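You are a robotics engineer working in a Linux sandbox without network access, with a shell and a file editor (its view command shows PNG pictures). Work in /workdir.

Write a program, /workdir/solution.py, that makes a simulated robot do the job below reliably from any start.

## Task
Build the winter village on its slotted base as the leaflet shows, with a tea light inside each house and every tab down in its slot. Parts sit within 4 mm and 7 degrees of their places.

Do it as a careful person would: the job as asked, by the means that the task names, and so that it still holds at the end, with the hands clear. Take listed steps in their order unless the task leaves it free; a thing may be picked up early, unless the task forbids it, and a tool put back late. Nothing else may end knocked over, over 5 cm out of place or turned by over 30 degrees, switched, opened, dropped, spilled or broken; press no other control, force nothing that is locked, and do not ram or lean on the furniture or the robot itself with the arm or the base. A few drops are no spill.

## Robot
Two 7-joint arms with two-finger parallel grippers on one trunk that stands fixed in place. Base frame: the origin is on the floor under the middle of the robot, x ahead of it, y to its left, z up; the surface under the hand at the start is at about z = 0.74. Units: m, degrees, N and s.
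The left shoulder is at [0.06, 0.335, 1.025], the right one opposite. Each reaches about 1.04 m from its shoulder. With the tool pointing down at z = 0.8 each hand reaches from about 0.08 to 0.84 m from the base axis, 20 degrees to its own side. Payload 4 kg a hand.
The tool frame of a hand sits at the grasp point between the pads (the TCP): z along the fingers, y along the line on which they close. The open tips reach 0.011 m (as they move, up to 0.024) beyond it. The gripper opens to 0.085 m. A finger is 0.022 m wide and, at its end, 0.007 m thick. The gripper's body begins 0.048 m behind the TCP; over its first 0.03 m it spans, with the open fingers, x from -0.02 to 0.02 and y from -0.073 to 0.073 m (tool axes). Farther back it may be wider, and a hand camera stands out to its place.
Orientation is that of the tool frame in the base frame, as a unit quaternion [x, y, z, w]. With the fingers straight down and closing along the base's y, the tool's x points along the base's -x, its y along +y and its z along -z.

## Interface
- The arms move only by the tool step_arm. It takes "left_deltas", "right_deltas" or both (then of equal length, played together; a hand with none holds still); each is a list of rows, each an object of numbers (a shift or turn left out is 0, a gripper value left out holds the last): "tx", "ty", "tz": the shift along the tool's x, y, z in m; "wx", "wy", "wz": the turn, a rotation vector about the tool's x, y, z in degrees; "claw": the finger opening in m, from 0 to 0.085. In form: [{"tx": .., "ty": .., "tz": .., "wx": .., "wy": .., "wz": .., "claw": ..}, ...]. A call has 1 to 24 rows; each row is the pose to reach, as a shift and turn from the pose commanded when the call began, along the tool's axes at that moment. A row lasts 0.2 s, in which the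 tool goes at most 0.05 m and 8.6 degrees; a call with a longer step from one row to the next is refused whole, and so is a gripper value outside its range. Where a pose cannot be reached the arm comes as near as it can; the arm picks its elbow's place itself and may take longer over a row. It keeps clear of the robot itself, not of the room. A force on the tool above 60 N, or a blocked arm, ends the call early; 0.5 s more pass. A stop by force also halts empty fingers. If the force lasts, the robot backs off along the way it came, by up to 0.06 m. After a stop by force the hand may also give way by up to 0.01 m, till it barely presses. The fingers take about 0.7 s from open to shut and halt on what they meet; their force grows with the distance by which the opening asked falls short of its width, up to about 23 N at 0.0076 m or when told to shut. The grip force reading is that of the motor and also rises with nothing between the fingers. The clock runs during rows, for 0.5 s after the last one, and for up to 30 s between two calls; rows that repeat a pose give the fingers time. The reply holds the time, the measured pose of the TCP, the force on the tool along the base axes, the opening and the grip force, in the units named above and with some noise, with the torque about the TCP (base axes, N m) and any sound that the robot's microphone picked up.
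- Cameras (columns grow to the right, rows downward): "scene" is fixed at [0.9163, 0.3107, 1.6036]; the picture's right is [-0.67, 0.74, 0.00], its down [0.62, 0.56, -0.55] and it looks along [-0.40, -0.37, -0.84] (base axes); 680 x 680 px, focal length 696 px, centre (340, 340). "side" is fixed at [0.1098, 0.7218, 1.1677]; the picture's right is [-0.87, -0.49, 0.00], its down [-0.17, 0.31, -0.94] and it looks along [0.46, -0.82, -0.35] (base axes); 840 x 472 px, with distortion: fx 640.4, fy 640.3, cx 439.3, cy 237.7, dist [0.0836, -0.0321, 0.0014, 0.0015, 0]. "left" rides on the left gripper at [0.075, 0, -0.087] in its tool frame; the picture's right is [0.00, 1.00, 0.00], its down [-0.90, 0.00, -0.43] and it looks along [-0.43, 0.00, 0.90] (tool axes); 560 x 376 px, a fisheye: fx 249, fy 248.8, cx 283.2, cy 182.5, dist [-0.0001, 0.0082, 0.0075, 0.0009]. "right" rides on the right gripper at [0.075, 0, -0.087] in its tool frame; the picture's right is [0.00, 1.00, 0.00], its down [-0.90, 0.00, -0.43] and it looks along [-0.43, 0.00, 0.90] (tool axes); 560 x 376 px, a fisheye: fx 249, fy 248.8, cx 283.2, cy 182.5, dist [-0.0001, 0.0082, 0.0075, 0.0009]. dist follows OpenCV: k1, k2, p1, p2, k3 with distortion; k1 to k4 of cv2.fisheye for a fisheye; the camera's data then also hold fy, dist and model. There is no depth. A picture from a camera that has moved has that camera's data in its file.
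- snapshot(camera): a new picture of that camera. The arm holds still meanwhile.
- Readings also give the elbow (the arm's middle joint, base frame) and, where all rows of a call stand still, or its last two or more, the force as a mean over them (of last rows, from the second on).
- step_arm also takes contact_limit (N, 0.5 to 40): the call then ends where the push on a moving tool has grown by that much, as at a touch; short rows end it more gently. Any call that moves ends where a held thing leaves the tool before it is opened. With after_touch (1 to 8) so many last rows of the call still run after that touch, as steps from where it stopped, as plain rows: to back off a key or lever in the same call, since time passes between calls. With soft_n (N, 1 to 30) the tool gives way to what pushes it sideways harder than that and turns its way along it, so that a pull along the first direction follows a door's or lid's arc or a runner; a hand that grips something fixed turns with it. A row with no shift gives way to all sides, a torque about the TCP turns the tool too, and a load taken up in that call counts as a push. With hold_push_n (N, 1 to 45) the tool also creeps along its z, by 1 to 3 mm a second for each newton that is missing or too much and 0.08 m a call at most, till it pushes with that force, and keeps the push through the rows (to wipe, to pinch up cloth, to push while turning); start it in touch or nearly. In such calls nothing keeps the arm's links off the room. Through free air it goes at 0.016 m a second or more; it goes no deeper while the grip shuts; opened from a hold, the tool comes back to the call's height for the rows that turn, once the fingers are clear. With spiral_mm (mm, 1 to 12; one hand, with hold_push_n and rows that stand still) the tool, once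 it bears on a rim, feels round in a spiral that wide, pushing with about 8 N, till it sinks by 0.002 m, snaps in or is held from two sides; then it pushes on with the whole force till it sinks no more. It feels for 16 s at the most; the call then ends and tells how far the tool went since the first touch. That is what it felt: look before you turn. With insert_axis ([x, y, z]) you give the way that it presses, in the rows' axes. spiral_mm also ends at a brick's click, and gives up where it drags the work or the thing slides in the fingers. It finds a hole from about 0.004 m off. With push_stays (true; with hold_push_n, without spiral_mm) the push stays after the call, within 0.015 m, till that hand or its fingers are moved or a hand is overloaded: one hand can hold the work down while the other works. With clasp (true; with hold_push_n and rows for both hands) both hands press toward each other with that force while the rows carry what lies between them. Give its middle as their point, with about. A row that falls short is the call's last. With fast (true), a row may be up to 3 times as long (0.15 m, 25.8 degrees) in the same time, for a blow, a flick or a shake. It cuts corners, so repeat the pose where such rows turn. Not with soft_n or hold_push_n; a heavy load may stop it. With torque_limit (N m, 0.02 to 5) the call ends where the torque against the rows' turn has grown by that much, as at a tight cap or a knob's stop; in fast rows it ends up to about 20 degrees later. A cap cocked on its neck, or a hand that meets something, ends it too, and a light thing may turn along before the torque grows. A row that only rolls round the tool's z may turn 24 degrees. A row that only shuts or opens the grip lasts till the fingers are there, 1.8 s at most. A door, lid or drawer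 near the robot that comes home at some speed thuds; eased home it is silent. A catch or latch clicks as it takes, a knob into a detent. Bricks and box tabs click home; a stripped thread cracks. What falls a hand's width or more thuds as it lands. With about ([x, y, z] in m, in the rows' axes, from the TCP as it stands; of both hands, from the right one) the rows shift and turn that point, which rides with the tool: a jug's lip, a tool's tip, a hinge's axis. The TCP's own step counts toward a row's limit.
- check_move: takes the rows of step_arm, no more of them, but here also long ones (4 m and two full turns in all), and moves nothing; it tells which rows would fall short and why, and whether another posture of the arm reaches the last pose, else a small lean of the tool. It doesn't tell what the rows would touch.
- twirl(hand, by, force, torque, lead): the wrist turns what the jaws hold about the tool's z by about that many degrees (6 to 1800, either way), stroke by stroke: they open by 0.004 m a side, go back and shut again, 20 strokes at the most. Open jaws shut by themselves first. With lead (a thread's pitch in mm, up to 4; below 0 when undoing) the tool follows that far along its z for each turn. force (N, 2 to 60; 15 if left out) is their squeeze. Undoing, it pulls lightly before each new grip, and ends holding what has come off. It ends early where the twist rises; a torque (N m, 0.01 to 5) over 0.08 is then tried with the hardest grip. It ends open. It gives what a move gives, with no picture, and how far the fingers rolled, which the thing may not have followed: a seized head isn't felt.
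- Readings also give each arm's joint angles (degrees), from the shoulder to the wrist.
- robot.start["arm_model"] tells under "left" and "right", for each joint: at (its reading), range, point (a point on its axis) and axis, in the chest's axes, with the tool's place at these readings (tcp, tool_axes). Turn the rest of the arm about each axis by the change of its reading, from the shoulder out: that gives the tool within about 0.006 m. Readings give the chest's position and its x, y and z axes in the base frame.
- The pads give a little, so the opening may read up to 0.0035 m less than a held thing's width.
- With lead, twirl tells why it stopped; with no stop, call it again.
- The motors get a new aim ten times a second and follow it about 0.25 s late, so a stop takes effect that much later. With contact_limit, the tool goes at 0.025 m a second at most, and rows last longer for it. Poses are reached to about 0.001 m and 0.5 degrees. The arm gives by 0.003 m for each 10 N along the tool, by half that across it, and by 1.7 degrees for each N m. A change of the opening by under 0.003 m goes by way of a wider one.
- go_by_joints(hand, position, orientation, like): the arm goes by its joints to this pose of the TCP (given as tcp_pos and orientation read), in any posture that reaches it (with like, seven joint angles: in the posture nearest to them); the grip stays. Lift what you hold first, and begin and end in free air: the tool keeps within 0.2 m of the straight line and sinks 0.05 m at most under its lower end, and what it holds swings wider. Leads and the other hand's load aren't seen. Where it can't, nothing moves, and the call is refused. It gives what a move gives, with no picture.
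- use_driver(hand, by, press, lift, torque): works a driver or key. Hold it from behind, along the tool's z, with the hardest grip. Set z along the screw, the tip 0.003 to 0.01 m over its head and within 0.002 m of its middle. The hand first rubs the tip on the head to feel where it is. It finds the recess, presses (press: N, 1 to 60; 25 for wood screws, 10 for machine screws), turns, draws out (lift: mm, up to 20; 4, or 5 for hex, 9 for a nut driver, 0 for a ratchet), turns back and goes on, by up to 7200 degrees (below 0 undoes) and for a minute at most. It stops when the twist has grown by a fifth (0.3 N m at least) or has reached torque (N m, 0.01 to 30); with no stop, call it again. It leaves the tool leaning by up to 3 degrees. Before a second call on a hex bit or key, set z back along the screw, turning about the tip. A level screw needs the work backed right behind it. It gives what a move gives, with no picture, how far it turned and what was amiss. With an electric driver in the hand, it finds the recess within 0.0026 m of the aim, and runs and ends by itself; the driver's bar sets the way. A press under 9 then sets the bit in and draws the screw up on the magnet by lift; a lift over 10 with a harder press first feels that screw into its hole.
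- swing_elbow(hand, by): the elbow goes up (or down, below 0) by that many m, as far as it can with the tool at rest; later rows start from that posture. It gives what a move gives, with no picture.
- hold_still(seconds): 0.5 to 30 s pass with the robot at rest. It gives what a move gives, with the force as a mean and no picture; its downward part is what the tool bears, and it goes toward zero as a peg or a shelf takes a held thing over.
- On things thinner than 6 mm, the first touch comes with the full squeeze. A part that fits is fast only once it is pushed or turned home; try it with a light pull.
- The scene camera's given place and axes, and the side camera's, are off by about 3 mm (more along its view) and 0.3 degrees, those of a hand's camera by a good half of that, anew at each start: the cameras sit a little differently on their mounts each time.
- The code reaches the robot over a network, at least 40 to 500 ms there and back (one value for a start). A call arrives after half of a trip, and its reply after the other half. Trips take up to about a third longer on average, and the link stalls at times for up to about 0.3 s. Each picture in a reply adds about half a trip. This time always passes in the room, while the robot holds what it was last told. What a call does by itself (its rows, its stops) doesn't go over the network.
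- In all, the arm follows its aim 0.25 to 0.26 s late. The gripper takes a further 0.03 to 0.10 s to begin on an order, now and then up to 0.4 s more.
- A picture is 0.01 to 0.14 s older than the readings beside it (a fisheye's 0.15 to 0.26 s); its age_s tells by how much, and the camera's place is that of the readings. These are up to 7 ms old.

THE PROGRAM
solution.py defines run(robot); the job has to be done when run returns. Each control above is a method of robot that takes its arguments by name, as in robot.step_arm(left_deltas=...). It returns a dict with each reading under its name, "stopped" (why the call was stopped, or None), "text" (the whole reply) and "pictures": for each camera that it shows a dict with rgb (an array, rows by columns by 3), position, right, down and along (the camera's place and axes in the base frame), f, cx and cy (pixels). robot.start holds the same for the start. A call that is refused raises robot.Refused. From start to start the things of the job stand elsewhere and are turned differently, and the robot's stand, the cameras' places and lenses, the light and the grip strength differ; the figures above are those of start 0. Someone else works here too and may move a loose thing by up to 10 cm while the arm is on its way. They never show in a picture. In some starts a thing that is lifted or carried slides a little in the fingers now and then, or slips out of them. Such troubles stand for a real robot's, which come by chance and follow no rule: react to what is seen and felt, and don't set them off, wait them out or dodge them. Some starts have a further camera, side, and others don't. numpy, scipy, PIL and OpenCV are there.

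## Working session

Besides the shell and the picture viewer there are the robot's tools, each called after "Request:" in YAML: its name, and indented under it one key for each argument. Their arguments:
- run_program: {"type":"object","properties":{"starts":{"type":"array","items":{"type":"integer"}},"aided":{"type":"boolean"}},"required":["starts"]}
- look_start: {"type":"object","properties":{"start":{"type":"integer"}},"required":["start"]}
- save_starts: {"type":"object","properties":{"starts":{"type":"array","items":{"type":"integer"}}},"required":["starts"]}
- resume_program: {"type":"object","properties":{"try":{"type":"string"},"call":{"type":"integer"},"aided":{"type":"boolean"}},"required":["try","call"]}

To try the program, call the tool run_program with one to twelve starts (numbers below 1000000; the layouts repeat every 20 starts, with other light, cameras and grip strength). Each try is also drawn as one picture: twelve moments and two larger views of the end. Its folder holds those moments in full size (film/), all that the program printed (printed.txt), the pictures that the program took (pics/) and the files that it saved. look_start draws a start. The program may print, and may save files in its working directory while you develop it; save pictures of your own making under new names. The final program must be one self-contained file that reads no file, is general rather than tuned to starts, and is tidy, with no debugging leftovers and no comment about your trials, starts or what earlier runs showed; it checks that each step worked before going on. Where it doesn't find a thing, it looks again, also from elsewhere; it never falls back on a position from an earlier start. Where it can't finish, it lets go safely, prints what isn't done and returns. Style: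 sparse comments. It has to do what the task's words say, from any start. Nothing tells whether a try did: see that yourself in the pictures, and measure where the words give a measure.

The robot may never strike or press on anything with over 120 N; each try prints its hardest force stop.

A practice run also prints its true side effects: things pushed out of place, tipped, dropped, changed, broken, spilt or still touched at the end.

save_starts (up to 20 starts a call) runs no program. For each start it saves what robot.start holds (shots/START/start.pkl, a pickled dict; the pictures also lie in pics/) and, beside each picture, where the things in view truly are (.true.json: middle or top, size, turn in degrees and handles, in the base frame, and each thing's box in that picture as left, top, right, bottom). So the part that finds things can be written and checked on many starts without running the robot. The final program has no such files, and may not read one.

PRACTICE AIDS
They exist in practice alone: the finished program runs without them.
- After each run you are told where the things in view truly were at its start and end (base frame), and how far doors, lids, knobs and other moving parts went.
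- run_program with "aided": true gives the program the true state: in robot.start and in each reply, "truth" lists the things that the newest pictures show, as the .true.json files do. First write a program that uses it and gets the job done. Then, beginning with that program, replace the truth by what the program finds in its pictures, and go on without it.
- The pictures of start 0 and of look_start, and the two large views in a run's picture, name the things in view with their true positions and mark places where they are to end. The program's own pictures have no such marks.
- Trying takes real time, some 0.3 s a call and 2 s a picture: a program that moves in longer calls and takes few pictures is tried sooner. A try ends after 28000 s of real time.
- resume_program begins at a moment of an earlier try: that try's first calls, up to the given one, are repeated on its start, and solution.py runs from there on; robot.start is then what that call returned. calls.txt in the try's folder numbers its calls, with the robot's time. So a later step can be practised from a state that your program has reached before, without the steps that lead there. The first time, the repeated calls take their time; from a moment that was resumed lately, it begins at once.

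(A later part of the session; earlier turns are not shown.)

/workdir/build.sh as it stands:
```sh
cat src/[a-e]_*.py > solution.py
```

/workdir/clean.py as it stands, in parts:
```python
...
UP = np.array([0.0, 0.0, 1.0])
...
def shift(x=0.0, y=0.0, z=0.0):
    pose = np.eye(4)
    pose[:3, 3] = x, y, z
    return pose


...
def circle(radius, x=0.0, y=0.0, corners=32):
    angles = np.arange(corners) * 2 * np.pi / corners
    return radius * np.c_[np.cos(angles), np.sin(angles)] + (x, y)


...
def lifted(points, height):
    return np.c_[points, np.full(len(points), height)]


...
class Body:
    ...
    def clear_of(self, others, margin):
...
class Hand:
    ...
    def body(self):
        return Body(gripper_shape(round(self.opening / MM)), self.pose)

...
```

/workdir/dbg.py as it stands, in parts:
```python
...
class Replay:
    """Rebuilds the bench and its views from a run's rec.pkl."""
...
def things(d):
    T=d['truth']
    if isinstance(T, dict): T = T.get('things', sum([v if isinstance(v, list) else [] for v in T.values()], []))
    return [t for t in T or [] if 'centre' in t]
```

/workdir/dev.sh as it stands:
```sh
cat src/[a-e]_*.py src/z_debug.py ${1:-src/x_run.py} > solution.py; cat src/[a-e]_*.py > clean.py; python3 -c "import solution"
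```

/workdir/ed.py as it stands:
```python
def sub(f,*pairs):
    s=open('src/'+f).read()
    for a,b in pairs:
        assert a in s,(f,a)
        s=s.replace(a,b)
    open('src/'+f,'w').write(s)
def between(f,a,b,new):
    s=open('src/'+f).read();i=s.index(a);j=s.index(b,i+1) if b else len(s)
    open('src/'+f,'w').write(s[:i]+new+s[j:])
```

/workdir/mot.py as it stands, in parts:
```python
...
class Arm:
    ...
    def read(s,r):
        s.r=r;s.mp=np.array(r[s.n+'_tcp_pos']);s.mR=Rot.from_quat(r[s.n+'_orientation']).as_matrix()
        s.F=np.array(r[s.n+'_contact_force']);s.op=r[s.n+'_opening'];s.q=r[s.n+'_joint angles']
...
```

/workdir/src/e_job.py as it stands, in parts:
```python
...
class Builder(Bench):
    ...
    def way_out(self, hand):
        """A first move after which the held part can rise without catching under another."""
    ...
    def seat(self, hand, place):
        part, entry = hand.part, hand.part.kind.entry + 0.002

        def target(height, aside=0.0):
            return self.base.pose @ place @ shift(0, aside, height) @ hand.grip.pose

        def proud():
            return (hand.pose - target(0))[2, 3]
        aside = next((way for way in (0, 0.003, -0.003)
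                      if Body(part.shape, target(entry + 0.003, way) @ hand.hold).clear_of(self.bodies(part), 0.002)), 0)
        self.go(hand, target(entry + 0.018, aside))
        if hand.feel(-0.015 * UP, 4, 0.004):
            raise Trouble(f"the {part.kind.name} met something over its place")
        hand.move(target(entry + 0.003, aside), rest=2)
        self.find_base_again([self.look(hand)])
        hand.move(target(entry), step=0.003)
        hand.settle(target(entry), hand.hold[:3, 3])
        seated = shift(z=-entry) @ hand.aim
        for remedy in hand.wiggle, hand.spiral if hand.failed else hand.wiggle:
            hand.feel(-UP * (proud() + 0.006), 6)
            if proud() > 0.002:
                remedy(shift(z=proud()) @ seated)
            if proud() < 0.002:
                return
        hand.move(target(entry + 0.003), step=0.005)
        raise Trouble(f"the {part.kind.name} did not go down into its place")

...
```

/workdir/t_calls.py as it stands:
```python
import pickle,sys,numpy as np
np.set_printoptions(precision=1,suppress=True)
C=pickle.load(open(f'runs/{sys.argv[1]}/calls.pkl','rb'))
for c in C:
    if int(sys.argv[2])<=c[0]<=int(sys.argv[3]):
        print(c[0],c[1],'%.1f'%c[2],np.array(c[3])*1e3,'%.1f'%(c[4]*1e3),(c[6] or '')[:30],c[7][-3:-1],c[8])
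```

```bash
cd /workdir && python3 - <<'E'
from dbg import *
R=Replay('027_start7');last=None
for d in R.rec:
    for t in things(d):
        if 'teal chimney' in t['name']:
            c=np.array(t['centre'])*1e3
            if last is None or abs(c-last).max()>1.5: print(d['n'],d['why'],c,[ (P[:3,3]*1e3) for n,P,_,_ in d['parts'] if n=='teal roof']);last=c
E
python3 t_calls.py 027_start7 148 157; ./lg 027_start7 . 200 130 | sed -n '/^.602/,/^.705/p' | grep -v check_move
```

```text
5 calibrate [327.  53. 774.] []
160 inspect [333.  23. 774.] [array([326.11,  52.41, 749.2 ])]
148 left 333.2 [389.5  20.4 804.5] 53.8  ['close_on', 'settle'] [-0.4, -0.2, -0.7]
149 left 334.4 [390.6  19.5 803.6] 53.8  ['close_on', 'settle'] [0.0, -0.3, 0.2]
150 left 335.6 [389.4  19.7 804.2] 53.8  ['close_on', 'settle'] [-0.3, 0.5, -0.2]
151 left 338.2 [389.8  21.  772.7] 53.8  ['feel', '<genexpr>'] [-0.2, 0.6, 0.1]
152 left 340.1 [389.8  20.9 768.2] 53.8 stopped in row 6 (left hand):  ['feel', '<genexpr>'] [-0.4, 1.3, 0.9]
153 left 342.2 [390.3  20.1 769.8] 45.0  ['close_on', 'grasp'] [-0.8, -0.4, 4.2]
154 left 343.4 [390.3  20.1 769.8] 45.0  ['close_on', 'grasp'] [0.5, 0.1, 4.4]
155 left 345.8 [399.7  21.2 778.9] 45.0  ['lift_out', 'move'] [-4.2, 0.3, 0.2]
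157 left 350.3 [405.6 -39.7 903.1] 45.0  ['travel', 'move'] [-0.9, -1.1, -0.4]
[602] TROUBLE in inspect call 287 : the blue side wall slipped out of the fingers
[624]   loose 301 [('0.75', [570, 266, 761], 'truth-est [-8.54 -4.9  11.02] tilt 3/4')] 2s
[653]   swing left [-39.4, 24.2, -54.6, 110.2, 23.6, 57.3, -85.8]
[655]   close 316 [('0.77', [561, 261, 772], 'truth-est [-0.47 -0.47  0.27] tilt 3/3')] 2s
[668]   update blue side wall 0.68 [ 0.3 -0.3 -0.  -0.3 -0.   0.2] truth-est [-0.61 -0.77  0.31] tilt 3/2
[682]   closed left call 328 cost 0.0 w 3.0/2.8  [91. -0.  2.] [ 2.   0.   0.2  0.  -0.   0. ]
[694]   inspect [-0.6 -0.   0.1 -0.  -0.  -0. ] 0.79
[705]   base 1 [-0.1 -0.5  3.8 -0.1 -2.7  1. ]
```

```bash
cd /workdir && python3 - <<'E'
from ed import *
between('e_job.py','    def way_out','    def lift_out','''    def way_out(self, hand):
        """A first move after which the held part can rise without catching under another."""
        def clear(way, others, margin):
            stages = [0 * way, way / 2] + [way + rise * UP for rise in np.arange(0, 0.07, 0.008)]
            return all(Body(body.shape, shift(*stage) @ body.pose).clear_of(others, margin)
                       for stage in stages[others is not firm:] for body in (hand.part, hand.body))
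        firm = [self.base, self.mat]
        ways = [0.015 * UP, *lifted(np.vstack([circle(0.012, corners=8), circle(0.025, corners=8)]), 0.012)]
        return next((way for way in ways
                     if clear(way, firm, -0.003) and clear(way, self.bodies(hand.part, *firm), -0.001)), ways[0])

''')
E
python3 - <<'E'
from ed import *
between('e_job.py','    def way_out','    def lift_out','''    def way_out(self, hand):
        """A first move after which the held part can rise without catching under another."""
        def clear(way):
            stages = [way / 2] + [way + rise * UP for rise in np.arange(0, 0.07, 0.008)]
            bodies = (Body(body.shape, shift(*stage) @ body.pose) for stage in stages for body in (part, hand.body))
            return all(body.clear_of(firm, -0.002) and body.clear_of(loose, -0.001) for body in bodies)
        part, firm, ways = hand.part, [self.base, self.mat], [0.015 * UP]
        loose = self.bodies(part, *firm)
        if part.clear_of(firm, -0.003):
            ways += [*lifted(np.vstack([circle(0.012, corners=8), circle(0.025, corners=8)]), 0.012)]
        return next(filter(clear, ways), ways[0])

''')
E
sh dev.sh src/x_ride.py; ./lg 023_start6 'TROUBLE|swing|STEP|closed|REFUSED|hand over' 60 220 | sed -n '/STEP tall/,/STEP fence/p';  ./lg 023_start14 . 400 190 | sed -n '/^.1672/,$p' | grep -v check_move | head -40
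```

```text
[590] STEP tall fir foot call 328
[608]   closed right call 339 cost 0.0 w 3.0/2.9  [-90.   0.   3.] [ 0.7  0.   0.6 -0.   0.1  0. ]
[618] TROUBLE in inspect call 344 : the tall fir foot slipped out of the fingers
[744]   closed right call 413 cost 2.9 w 47.0/47.6 flush [-180.    0.   -0.] [-0.4  0.   1.8 -0.   1.7 -0. ]
[754]   hand over
[778]   closed left call 432 cost 0.5 w 3.0/3.3  [-17. -48. -32.] [ 0.2  0.   0.6 -0.  -0.1  0. ]
[791] REFUSED 443 go_by_joints it found no way there; nothing moved
[791] REFUSED 444 go_by_joints it found no way there; nothing moved
[791] TROUBLE in swing call 444 : the left arm finds no way to where it is needed
[796] REFUSED 452 go_by_joints it found no way there; nothing moved
[796] REFUSED 453 go_by_joints it found no way there; nothing moved
[796] TROUBLE in swing call 453 : the left arm finds no way to where it is needed
[800] REFUSED 461 go_by_joints it found no way there; nothing moved
[800] REFUSED 462 go_by_joints it found no way there; nothing moved
[800] TROUBLE in swing call 462 : the left arm finds no way to where it is needed
[839] STEP tall fir foot call 486
[906]   closed left call 519 cost 4.3 w 35.6/35.8 flush [240. -16.   8.] [ 0.  -0.  -0.1  0.  -0.1 -0. ]
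[918]   hand over
[946]   closed right call 540 cost 0.0 w 3.0/3.1  [-340.   57.  -26.] [ 1.5  0.  -0.5  0.   0.2  0. ]
[1001] STEP fence call 572
[1672]   DRAG 793 left [382.53  17.28 777.87] [ 24.73 -17.69  17.34]
[1690]   loose 806 [] 0s
[1730]   loose 831 [('0.31', [447, 605, 782], ''), ('0.30', [499, 353, 751], '')] 3s
[1752]   close 841 [] 1s
[1769]   close 850 [] 1s
[1791]   loose 863 [] 1s
[1838]   loose 890 [('0.34', [445, 598, 786], ''), ('0.33', [499, 354, 752], '')] 3s
[1860]   close 899 [] 1s
[1877]   close 908 [('0.32', [501, 354, 749], '')] 2s
[1900]   loose 921 [('0.57', [414, -15, 768], ''), ('0.39', [236, 11, 764], '')] 3s
[1932]   close 936 [('0.68', [414, -14, 768], '')] 2s
[1948]   close 945 [] 2s
[1992]   loose 970 [('0.39', [419, 580, 830], ''), ('0.36', [436, 630, 800], '')] 4s
[2017]   close 981 [] 1s
[2036]   close 991 [] 1s
[2055]   update fence 0.68 [-0.3 -0.3 -0.4  0.2  0.4 -0.2] 
[2055]   close 999 [('0.69', [414, -15, 768], '')] 1s
[2069]   closed left call 1004 cost 1.4 w 3.0/2.8  [90. -0. -0.] [-0.4  0.   0.1  0.   0.1  0. ]
[2081]   inspect [-0.6  0.   0.5 -0.  -0.  -0. ] 0.75
[2081]   hand over
[2105]   swing right [-51.0, 56.8, -52.5, 118.9, -57.7, 58.7, -33.8]
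[2114]   closed right call 1026 cost 1.0 w 3.0/2.9  [-270.   90.   -0.] [ 0.1 -0.  -0.4  0.  -0.2 -0. ]
[2129]   swing left [-63.3, 28.0, -40.7, 90.9, -9.3, 80.2, 116.6]
[2143]   inspect [ 0.4 -0.  -0.   0.  -0.1  0. ] 0.81
[2166]   feel [-0.1  0.8 12. ] -> [-0.2  0.1  0.2]
[2183]   placed fence 0.78 [-0.3  0.2  0.7 -0.1  0.1  0.1] 
[2183] REVIEW 1064
[2205]   placed tall fir foot 0.71 [ 0.4 -0.3  0.7 -0.1  0.1  0.5] truth-est [ 0.68 -0.3  -0.74] tilt 0/0
[2205]   placed blue gable wall 0.81 [-0.5 -0.1 -0.5 -0.4 -0.1  0.2] truth-est [ 0.19  0.65 -0.19] tilt 0/0
[2205]   placed blue gable wall 0.78 [-0.6 -0.2 -0.2 -0.3  0.3  0.2] truth-est [ 0.1  -0.34 -0.51] tilt 0/0
[2205]   placed short fir foot 0.58 [-0.2 -0.5  0.5 -0.7 -0.1 -2.6] truth-est [-0.82  0.28 -1.13] tilt 0/1
[2205]   placed fence 0.50 [-0.4  0.1 -0.2  0.4 -0.3  0.4] 
```

Request:
run_program:
  starts: [14,7]
  aided: true

```text
start 14: the program ran to its end; ended at 611 s after 299 calls; force stops 0; side effects: none; picture: runs/028_start14/film.png
truly, at the start (base frame, m): blue gable wall middle [0.561, 0.26, 0.783], turned -90.0 degrees; blue side wall middle [0.501, -0.28, 0.772], turned -90.0 degrees; blue gable wall middle [0.442, -0.18, 0.783], turned -90.0 degrees; blue side wall middle [0.561, 0.36, 0.772], turned -90.0 degrees; blue chimney roof middle [0.292, -0.217, 0.771], turned -97.0 degrees; battery tea light middle [0.395, -0.274, 0.764], turned -137.0 degrees; teal gable wall middle [0.502, -0.18, 0.794], turned -90.0 degrees; teal side wall middle [0.441, 0.26, 0.781], turned -90.0 degrees; teal gable wall middle [0.562, -0.28, 0.794], turned -90.0 degrees; teal side wall middle [0.441, 0.36, 0.781], turned -90.0 degrees; teal chimney roof middle [0.376, 0.359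, 0.774], turned 161.0 degrees; battery tea light middle [0.376, 0.122, 0.764], turned 155.0 degrees; tall fir foot middle [0.562, -0.18, 0.788], turned -90.0 degrees; tall fir crown middle [0.5, 0.26, 0.792], turned -90.0 degrees; short fir foot middle [0.501, 0.36, 0.778], turned -90.0 degrees; short fir crown middle [0.44, -0.28, 0.78], turned -90.0 degrees
truly, at the end (base frame, m): blue gable wall middle [0.562, 0.26, 0.783], turned -90.0 degrees; blue side wall middle [0.507, 0.12, 0.779], turned -180.0 degrees; blue gable wall middle [0.442, -0.18, 0.783], turned -90.0 degrees; blue side wall middle [0.506, 0.066, 0.779], turned 0.0 degrees; blue chimney roof middle [0.292, -0.217, 0.771], turned -97.0 degrees; battery tea light middle [0.395, -0.274, 0.764], turned -137.0 degrees; teal gable wall middle [0.504, -0.18, 0.794], turned -90.0 degrees; teal side wall middle [0.442, 0.26, 0.781], turned -90.0 degrees; teal gable wall middle [0.564, -0.28, 0.794], turned -90.0 degrees; teal side wall middle [0.442, 0.36, 0.781], turned -90.0 degrees; teal chimney roof middle [0.376, 0.359, 0.774], turned 161.0 degrees; battery tea light middle [0.376, 0.122, 0.764], turned 155.0 degrees; tall fir foot middle [0.505, -0.079, 0.795], turned -90.0 degrees; tall fir crown middle [0.5, 0.26, 0.792], turned -90.0 degrees; short fir foot middle [0.496, 0.163, 0.785], turned -90.0 degrees; short fir crown middle [0.44, -0.28, 0.78], turned -90.0 degrees
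The village is built.

start 7: the program ran to its end; ended at 617 s after 297 calls; force stops 0; side effects: none; picture: runs/028_start7/film.png
truly, at the start (base frame, m): blue gable wall middle [0.561, 0.16, 0.783], turned -90.0 degrees; blue side wall middle [0.501, -0.38, 0.772], turned -90.0 degrees; blue gable wall middle [0.441, -0.28, 0.783], turned -90.0 degrees; blue side wall middle [0.561, 0.26, 0.772], turned -90.0 degrees; blue chimney roof middle [0.293, -0.282, 0.767], turned 8.0 degrees; battery tea light middle [0.37, -0.125, 0.764], turned -116.0 degrees; teal gable wall middle [0.502, -0.28, 0.794], turned -90.0 degrees; teal side wall middle [0.441, 0.16, 0.781], turned -90.0 degrees; teal gable wall middle [0.562, -0.38, 0.794], turned -90.0 degrees; teal side wall middle [0.441, 0.26, 0.781], turned -90.0 degrees; teal chimney roof middle [0.327, 0.053, 0.774], turned 93.0 degrees; battery tea light middle [0.307, 0.175, 0.764], turned 77.0 degrees; tall fir foot middle [0.562, -0.28, 0.788], turned -90.0 degrees; tall fir crown middle [0.5, 0.16, 0.792], turned -90.0 degrees; short fir foot middle [0.501, 0.26, 0.778], turned -90.0 degrees; short fir crown middle [0.44, -0.38, 0.78], turned -90.0 degrees
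truly, at the end (base frame, m): blue gable wall middle [0.562, 0.16, 0.783], turned -90.0 degrees; blue side wall middle [0.506, 0.018, 0.779], turned 179.0 degrees; blue gable wall middle [0.442, -0.28, 0.783], turned -90.0 degrees; blue side wall middle [0.506, -0.035, 0.779], turned 0.0 degrees; blue chimney roof middle [0.293, -0.282, 0.767], turned 8.0 degrees; battery tea light middle [0.37, -0.125, 0.764], turned -116.0 degrees; teal gable wall middle [0.504, -0.28, 0.794], turned -90.0 degrees; teal side wall middle [0.442, 0.16, 0.781], turned -90.0 degrees; teal gable wall middle [0.564, -0.38, 0.794], turned -90.0 degrees; teal side wall middle [0.442, 0.26, 0.781], turned -90.0 degrees; teal chimney roof middle [0.327, 0.053, 0.774], turned 93.0 degrees; battery tea light middle [0.307, 0.175, 0.764], turned 77.0 degrees; tall fir foot middle [0.504, -0.181, 0.795], turned -90.0 degrees; tall fir crown middle [0.5, 0.16, 0.792], turned -90.0 degrees; short fir foot middle [0.496, 0.061, 0.785], turned -90.0 degrees; short fir crown middle [0.44, -0.38, 0.78], turned -90.0 degrees
The village is built.
```

```bash
cd /workdir; for s in 14 7; do echo == $s; ./lg 028_start$s 'STEP|RIDE|LEVEL|  base|TROUB|wiggle|way out|Error' 50 100; done
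```

```text
== 14
[140] RIDE made 55 0.001825292806101082
[140] STEP fence call 55
[191]   base 1 [-0.4  0.2  3.2  0.1 -2.4 -0.2]
[201] LEVELLED
[218]   base 2 [-0.9  0.3 -0.   0.   0.   0.1]
[241] RIDE made 104 0.0016071394078949039
[241] STEP short fir foot call 104
[287]   base 1 [-0.7  0.6 -0.   0.   0.  -0.2]
[314]   base 2 [-0.6  0.5  0.   0.   0.  -0.2]
[333] RIDE made 150 0.002702691679126278
[333] STEP tall fir foot call 150
[386]   base 1 [-0.3  0.3  3.4  0.1 -2.2 -0.3]
[400] LEVELLED
[418]   base 2 [-0.8  0.3  3.2  0.1 -2.3 -0.3]
[418] STEP blue side wall call 195
[467]   base 1 [-0.6  0.3  3.2 -0.2 -2.4 -0.5]
[479] LEVELLED
[496]   base 2 [-1.   0.6  0.   0.   0.  -0.2]
[496] STEP blue side wall call 236
[550]   base 1 [-0.4  0.5  0.  -0.   0.  -0. ]
[561]   wiggle [ 0.4  0.3 -0.2] [-4.1, -3.1, 7.7]
[578]   base 2 [-0.1  0.6  0.  -0.   0.  -0.1]
[603]   base 4 [-1.   0.8  0.  -0.   0.  -0.1]
== 7
[153] RIDE made 57 0.002932510017588441
[153] STEP fence call 57
[203]   base 1 [ 1.9 -0.2  3.3  0.1 -2.6 -0.3]
[215] LEVELLED
[232]   base 2 [-0.7  0.1  0.   0.  -0.   0. ]
[255] RIDE made 106 0.0021297941579150105
[255] STEP short fir foot call 106
[303]   base 1 [ 2.6  0.2  2.9  0.1 -2.5 -0.1]
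[318] LEVELLED
[332]   base 2 [ 0.1  0.   3.  -0.  -2.4  0.6]
[332] STEP tall fir foot call 148
[382]   base 1 [ 0.4 -0.2  3.4 -0.  -2.6  0.5]
[393] LEVELLED
[411]   base 2 [-0.4 -0.8 -0.   0.  -0.  -0. ]
[431] RIDE made 196 0.0018979789829842119
[431] STEP blue side wall call 196
[475]   base 1 [-0.4 -0.9 -0.   0.  -0.   0.1]
[485]   wiggle [ 0.5  0.1 -0.1] [-4.7, 3.3, 8.5]
[504]   base 2 [-0.5 -0.5 -0.   0.   0.   0.1]
[504] STEP blue side wall call 235
[557]   base 1 [-0.5 -0.6 -0.  -0.   0.  -0.1]
[585]   base 2 [-0.8 -0.6 -0.  -0.   0.  -0.1]
[609]   base 4 [-0.3 -0.7 -0.  -0.   0.   0.1]
```

```bash
cd /workdir && sh build.sh && wc solution.py && awk 'length>120{print FILENAME":"NR": "length}' solution.py; python3 - <<'E'
import ast,re,collections
s=open('/workdir/solution.py').read();t=ast.parse(s)
names=[n.name for n in ast.walk(t) if isinstance(n,(ast.FunctionDef,ast.ClassDef))]+[x.id for n in t.body if isinstance(n,ast.Assign) for x in ast.walk(n.targets[0]) if isinstance(x,ast.Name)]+[a.asname or a.name for n in t.body if isinstance(n,(ast.Import,ast.ImportFrom)) for a in n.names]
print([n for n in names if len(re.findall(r'\b'+n+r'\b',s))<2])
E
grep -n "#" solution.py | cut -c1-150; sed -n 20,215p src/a_geom.py; sed -n 1,95p src/b_vision.py
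```

```text
 1710 10279 86786 solution.py
solution.py:1568: 121
['run']
22:# ---------------------------------------------------------------- poses and shapes
127:        # An edge sample: point, way into its face, that face's normal, the next face's normal.
243:# ---------------------------------------------------------------- the kit
264:        # How far it sinks into its place, and the turn after which it is the same.
389:# ---------------------------------------------------------------- the gripper
417:# ---------------------------------------------------------------- seeing
419:# Mean and spread of log(red/green), log(blue/green) and log(green/white), for upright and for lying faces.
499:        # Twice the edge's angle, so that both of its polarities count alike.
583:    # A pose of which little shows is not borne out, however well that little fits.
688:# ---------------------------------------------------------------- moving
762:        # The wrist's bend and roll follow from the forearm's direction, with the elbow up and a little out.
870:        # The tips advance as they shut, so on the ground they first go only as far as the part needs.
875:        # The pads centre and square the part; only its offset in their plane remains.
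886:# ---------------------------------------------------------------- gripping
963:# ---------------------------------------------------------------- the bench
1235:        # The roots favour what all the pictures agree on over what one of them shows strongly.
1256:            # On the white base, a white part shows only by its flame, chimney or scarf.
1283:            # Other things stand off the mat, where a fair likeness from close by is not enough.
1342:# ---------------------------------------------------------------- planning
1434:        # The mat holds a flat card better than a finger tip on top of it does.
1462:# ---------------------------------------------------------------- the job


# ---------------------------------------------------------------- poses and shapes

def shift(x=0.0, y=0.0, z=0.0):
    pose = np.eye(4)
    pose[:3, 3] = x, y, z
    return pose


def turn(x=0.0, y=0.0, z=0.0):
    pose = np.eye(4)
    pose[:3, :3] = Rotation.from_rotvec([x, y, z], degrees=True).as_matrix()
    return pose


def twist(steps):
    """Poses from rows of three shifts (mm) and a rotation vector (degrees)."""
    steps = np.array(steps, float)
    poses = np.tile(np.eye(4), steps.shape[:-1] + (1, 1))
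    poses[..., :3, :3] = Rotation.from_rotvec(steps[..., 3:], degrees=True).as_matrix()
    poses[..., :3, 3] = steps[..., :3] * MM
    return poses


def placed_at(pose, position):
    pose = pose.copy()
    pose[:3, 3] = position
    return pose


def inverse(pose):
    return np.linalg.inv(pose)


def apply(pose, points):
    return np.asarray(points) @ pose[:3, :3].T + pose[:3, 3]


def length(vectors):
    return np.sqrt(np.einsum("...i,...i", vectors, vectors))


def unit(vectors):
    return vectors / (length(vectors)[..., None] + 1e-12)


def rotvec(pose):
    return Rotation.from_matrix(pose[:3, :3]).as_rotvec(degrees=True)


def angle_between(a, b):
    return np.degrees(np.arccos(np.clip(np.dot(a, b), -1, 1)))


def rectangle(width, height, x=0.0, y=0.0):
    return np.array([(-1, -1), (1, -1), (1, 1), (-1, 1)]) * (width / 2, height / 2) + (x, y)


def circle(radius, x=0.0, y=0.0, corners=32):
    angles = np.arange(corners) * 2 * np.pi / corners
    return radius * np.c_[np.cos(angles), np.sin(angles)] + (x, y)


def mirrored(half):
    return np.array(half + [(-x, y) for x, y in half[::-1] if x], float)


def outline_distance(outline, points):
    """Distance of plane points from a polygon, negative inside."""
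    sides = np.roll(outline, -1, 0) - outline
    dx, dy = (points[:, None, k] - outline[:, k] for k in (0, 1))
    along = np.clip((dx * sides[:, 0] + dy * sides[:, 1]) / (sides ** 2).sum(1), 0, 1)
    distance = np.hypot(dx - along * sides[:, 0], dy - along * sides[:, 1]).min(1)
    spans = (dy < 0) != (dy < sides[:, 1])
    left = (sides[:, 0] * dy > sides[:, 1] * dx) == (sides[:, 1] > 0)
    return np.where((spans & left).sum(1) % 2, -distance, distance)


def along_outline(outline, spacing):
    """Points on an anticlockwise polygon, with their outward normals."""
    points, normals = [], []
    for a, b in zip(outline, np.roll(outline, -1, 0)):
        count = max(1, round(length(b - a) / spacing))
        points += [a + (b - a) * (k + 0.5) / count for k in range(count)]
        normals += [unit((b - a)[::-1] * (1, -1))] * count
    return np.array(points), np.array(normals)


def within_outline(outline, spacing, margin):
    low, high = outline.min(0), outline.max(0)
    counts = np.maximum(1, np.round((high - low) / spacing)).astype(int)
    grid = low + (np.array(list(np.ndindex(*counts))) + 0.5) * (high - low) / counts
    return grid[outline_distance(outline, grid) < -margin]


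def lifted(points, height):
    return np.c_[points, np.full(len(points), height)]


class Shape:
    """A union of prisms, given in mm, with samples of the edges and faces a camera can see."""

    def __init__(self, spacing=2.5):
        self.spacing = spacing
        self.prisms = []
        self.skin = self.rims = np.zeros((0, 3))
        # An edge sample: point, way into its face, that face's normal, the next face's normal.
        self.edges, self.edge_colours = np.zeros((0, 4, 3)), np.zeros(0, int)
        self.faces, self.face_colours = np.zeros((0, 2, 3)), np.zeros(0, int)

    def solid(self, outline, low, high, frame=np.eye(4)):
        self.prisms.append((inverse(frame), outline * MM, np.r_[outline.min(0), low] * MM,
                            np.r_[outline.max(0), high] * MM))
        rim = np.vstack([outline, along_outline(outline, 2 * self.spacing)[0]])
        cap = within_outline(outline, 2 * self.spacing, 0)
        levels = np.linspace(low, high, int((high - low) / (2 * self.spacing)) + 2)
        points = [lifted(rim, z) for z in levels] + [lifted(cap, low), lifted(cap, high)]
        self.skin = np.vstack([self.skin, apply(frame, np.vstack(points) * MM)])
        rim = np.vstack([outline, along_outline(outline, self.spacing / 2)[0]])
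        self.rims = np.vstack([self.rims] + [apply(frame, lifted(rim, z) * MM) for z in levels])
        return self

    def add_edges(self, frame, colour, points, *directions):
        turned = [np.broadcast_to(d, points.shape) @ frame[:3, :3].T for d in directions]
        self.edges = np.vstack([self.edges, np.stack([apply(frame, points * MM), *turned], 1)])
        self.edge_colours = np.r_[self.edge_colours, np.full(len(points), colour)]

    def add_faces(self, frame, colour, points, normal):
        normals = np.broadcast_to(normal, points.shape) @ frame[:3, :3].T
        self.faces = np.vstack([self.faces, np.stack([apply(frame, points * MM), normals], 1)])
        self.face_colours = np.r_[self.face_colours, np.full(len(points), colour)]

    def paint(self, outline, height, side, colour, frame=np.eye(4), marks=(), contrast=True):
        """A flat face with printed or cut marks; without contrast only its silhouette shows."""
        normal = side * UP
        points, out = along_outline(outline, self.spacing)
        out = lifted(out, 0)
        self.add_edges(frame, colour, lifted(points, height), -out, normal, -normal if contrast else out)
        inner = within_outline(outline, 1.8 * self.spacing, 1)
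        for mark, mark_colour in marks:
            points, out = along_outline(mark, min(self.spacing, 2.5))
            self.add_edges(frame, colour, lifted(points, height), lifted(out, 0), normal, -normal)
            inner = inner[outline_distance(mark, inner) > 1]
            if mark_colour is not None:
                self.add_faces(frame, mark_colour, lifted(within_outline(mark, 4.5, 1.9), height), normal)
        self.add_faces(frame, colour, lifted(inner, height), normal)
        return self

    def dyed(self, outline, low, high, colour, frame=np.eye(4), marks=(), contrast=False):
        """A prism of one colour all over."""
        self.solid(outline, low, high, frame)
        points, out = along_outline(outline, self.spacing)
        for height, side in ((low, -1), (high, 1)):
            self.paint(outline, height, side, colour, frame, marks, contrast)
            self.add_edges(frame, colour, lifted(points, height), -side * UP, lifted(out, 0), side * UP)
        for z in np.arange(low + 3, high - 1, 2 * self.spacing):
            self.add_faces(frame, colour, lifted(points[::2], z), lifted(out[::2], 0))
        sides = lifted(unit(np.roll(outline, -1, 0) - outline), 0)
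        out = np.cross(sides, UP)
        for z in np.arange(low + 3, high - 1, self.spacing):
            self.add_edges(frame, colour, lifted(outline, z), sides, out, np.roll(out, 1, 0))
            self.add_edges(frame, colour, lifted(outline, z), -np.roll(sides, 1, 0), np.roll(out, 1, 0), out)
        return self

    def distance(self, points, limit):
        """Signed distance of points from the shape, capped at limit."""
        result = np.full(len(points), limit)
        for frame, outline, low, high in self.prisms:
            local = apply(frame, points)
            beyond = np.maximum(low - local, local - high)
            near = beyond.max(1) < limit
            if near.any():
                gaps = np.c_[outline_distance(outline, local[near]), beyond[near, 2]]
                distance = length(np.maximum(gaps, 0)) + np.minimum(gaps.max(1), 0)
                result[near] = np.minimum(result[near], distance)
        return result

    def hides(self, eye, points):
        hidden = np.zeros(len(points), bool)
        for frame, outline, low, high in self.prisms:
            start = apply(frame, eye)
            rays = apply(frame, points) - start + 1e-12
            a, b = (low - start) / rays, (high - start) / rays
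            enter, leave = np.minimum(a, b).max(1), np.minimum(np.maximum(a, b).min(1), 0.992)
            through = np.flatnonzero((0 < enter) & (enter < leave) & ~hidden)
            if len(through):
                steps = np.linspace(enter[through], leave[through], 9, axis=1)
                samples = start + rays[through, None] * steps[..., None]
                hidden[through] = (outline_distance(outline, samples.reshape(-1, 3)) < 0).reshape(-1, 9).any(1)
        return hidden


class Body:
    def __init__(self, shape, pose=None):
        self.shape, self.pose = shape, pose


# ---------------------------------------------------------------- seeing

# Mean and spread of log(red/green), log(blue/green) and log(green/white), for upright and for lying faces.
PALETTE = [
    (WHITE, (0.02, -0.06, -0.68), (0.035, 0.045, 0.30)), (WHITE, (0.015, -0.025, -0.10), (0.03, 0.04, 0.30)),
    (TEAL, (-0.58, -0.05, -0.75), (0.16, 0.04, 0.35)), (TEAL, (-0.62, -0.01, -0.25), (0.14, 0.035, 0.30)),
    (BLUE, (-0.70, 0.15, -1.15), (0.28, 0.07, 0.40)), (BLUE, (-0.74, 0.20, -0.62), (0.22, 0.05, 0.30)),
    (GREEN, (-0.57, -0.16, -1.15), (0.10, 0.035, 0.30)), (GREEN, (-0.57, -0.12, -0.55), (0.10, 0.03, 0.30)),
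    (SAGE, (-0.225, -0.08, -0.80), (0.05, 0.035, 0.30)), (SAGE, (-0.25, -0.03, -0.28), (0.05, 0.03, 0.25)),
    (BROWN, (0.26, -0.41, -1.25), (0.045, 0.08, 0.25)), (BROWN, (0.25, -0.37, -0.72), (0.04, 0.06, 0.22)),
    (WOOD, (0.04, -0.26, -0.55), (0.08, 0.10, 0.45)), (WOOD, (0.145, -0.26, -0.42), (0.04, 0.07, 0.25)),
    (AMBER, (0.21, -0.55, -0.70), (0.05, 0.09, 0.35)), (AMBER, (0.14, -0.38, -0.50), (0.04, 0.08, 0.30)),
    (BLUE, (-0.26, 0.06, -1.10), (0.08, 0.04, 0.20)), (SLATE, (-0.12, 0.00, -0.95), (0.03, 0.025, 0.28)),
    (DARK, (0.00, 0.00, -2.00), (0.15, 0.20, 0.45))]


class View:
    """A picture with its camera."""

    def __init__(self, picture, hand=None):
        self.rgb = np.asarray(picture["rgb"])
        if hand:
            self.given = hand.pose @ CAMERA
            self.pose = self.given @ hand.mount
        else:
            self.pose = self.given = shift(*picture["position"])
            axes = np.array([picture["right"], picture["down"], picture["along"]]).T
            self.pose[:3, :3] = Rotation.from_matrix(axes).as_matrix()
        self.focal = float(picture["f"]), float(picture.get("fy", picture["f"]))
        self.centre = float(picture["cx"]) - 0.5, float(picture["cy"]) - 0.5
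        self.fisheye = picture.get("model") == "fisheye"
        self.lens = [float(k) for k in picture.get("dist", np.zeros(5))]
        self.free = np.zeros(self.rgb.shape[:2], np.uint8)
        self.free[3:-3, 3:-3] = 1
        if hand:
            self.mask_gripper(hand.opening)
        self.colours = self.tones = self.slopes = None

    @property
    def eye(self):
        return self.pose[:3, 3]

    def through_lens(self, x, y, z):
        radius, k = np.sqrt(x * x + y * y) + 1e-12, self.lens
        if self.fisheye:
            angle = np.arctan2(radius, z)
            square = angle * angle
            image = angle * (1 + square * (k[0] + square * (k[1] + square * (k[2] + square * k[3]))))
        else:
            image = np.minimum(radius / np.maximum(z, 1e-6), 1.5)
            image = image * (1 + k[0] * image ** 2 + k[1] * image ** 4)
        image = image / radius
        return np.stack([way * image * f + centre for way, f, centre in zip((x, y), self.focal, self.centre)], -1)

    def project(self, points, pose=None):
        return self.through_lens(*np.moveaxis(apply(inverse(self.pose if pose is None else pose), points), -1, 0))

    def mask_gripper(self, opening):
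        rows, columns = np.indices(self.free.shape)
        self.free[np.hypot(columns - self.centre[0], rows - self.centre[1]) > 1.09 * self.focal[0]] = 0
        tool = self.given @ inverse(CAMERA)
        for frame, outline, low, high in gripper_shape(round(opening / MM)).prisms[:7]:
            corners = np.vstack([lifted(outline, low[2]), lifted(outline, high[2])])
            pixels = self.project(apply(tool @ inverse(frame), corners))
            cv2.fillConvexPoly(self.free, cv2.convexHull(np.round(pixels).astype(np.int32)), 0)
        self.free = cv2.erode(self.free, np.ones((7, 7), np.uint8))

    def develop(self, white):
        """Sorts the pixels by colour and finds the edges, given what white looks like here."""
        image = self.rgb / np.float32(white)
        smooth = cv2.GaussianBlur(image, (0, 0), 0.7)
        logs = np.log(smooth + 0.01)
        features = np.dstack([logs[..., 0] - logs[..., 1], logs[..., 2] - logs[..., 1], logs[..., 1]])
        likely = np.zeros(self.free.shape + (DARK + 1,), np.float32)
        for colour, mean, spread in PALETTE:
            likely[..., colour] += (1 + (((features - np.float32(mean)) / np.float32(spread)) ** 2).sum(-1) / 8) ** -5.5
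        likely /= likely.max(-1, keepdims=True) + 0.003
        likely[..., AMBER] = maximum_filter(likely[..., AMBER], 3)
        self.colours = np.float16(likely)
        self.tones = np.sqrt(smooth + 0.02)
        dx, dy = (cv2.Sobel(self.tones, cv2.CV_32F, *order, scale=1 / 8) for order in ((1, 0), (0, 1)))
        strength = (dx * dx + dy * dy).sum(-1)
        # Twice the edge's angle, so that both of its polarities count alike.
        slopes = np.dstack([(dx * dx - dy * dy).sum(-1), 2 * (dx * dy).sum(-1)])
        self.slopes = slopes / (maximum_filter(strength, 3) + 0.01 ** 2)[..., None]
        return self

    def cell(self, pixels):
        height, width = self.free.shape
        return (np.clip(pixels[..., 1] + 0.5, 0, height - 1).astype(int),
                np.clip(pixels[..., 0] + 0.5, 0, width - 1).astype(int))

    def sees(self, points, bodies):
```

```bash
cd /workdir && python3 - <<'E'
from ed import *
sub('e_job.py',('''        aside = next((way for way in (0, 0.003, -0.003)
                      if Body(part.shape, target(entry + 0.003, way) @ hand.hold).clear_of(self.bodies(part), 0.002)), 0)
''','''
        def passes(aside):
            return Body(part.shape, target(entry + 0.003, aside) @ hand.hold).clear_of(self.bodies(part), 0.002)
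        aside = next(filter(passes, (0, 0.003, -0.003)), 0)
'''))
E
sh dev.sh; sh build.sh; python3 -c "import solution"; mkdir -p bak7; cp src/*.py bak7/; md5sum solution.py; grep -cE "truth|pickle|open\(|log\(" solution.py; grep -nE "truth|pickle|[^_]open\(" solution.py
```

```text
01485a213d7a2acffdb2cf9780924ff8  solution.py
2
```

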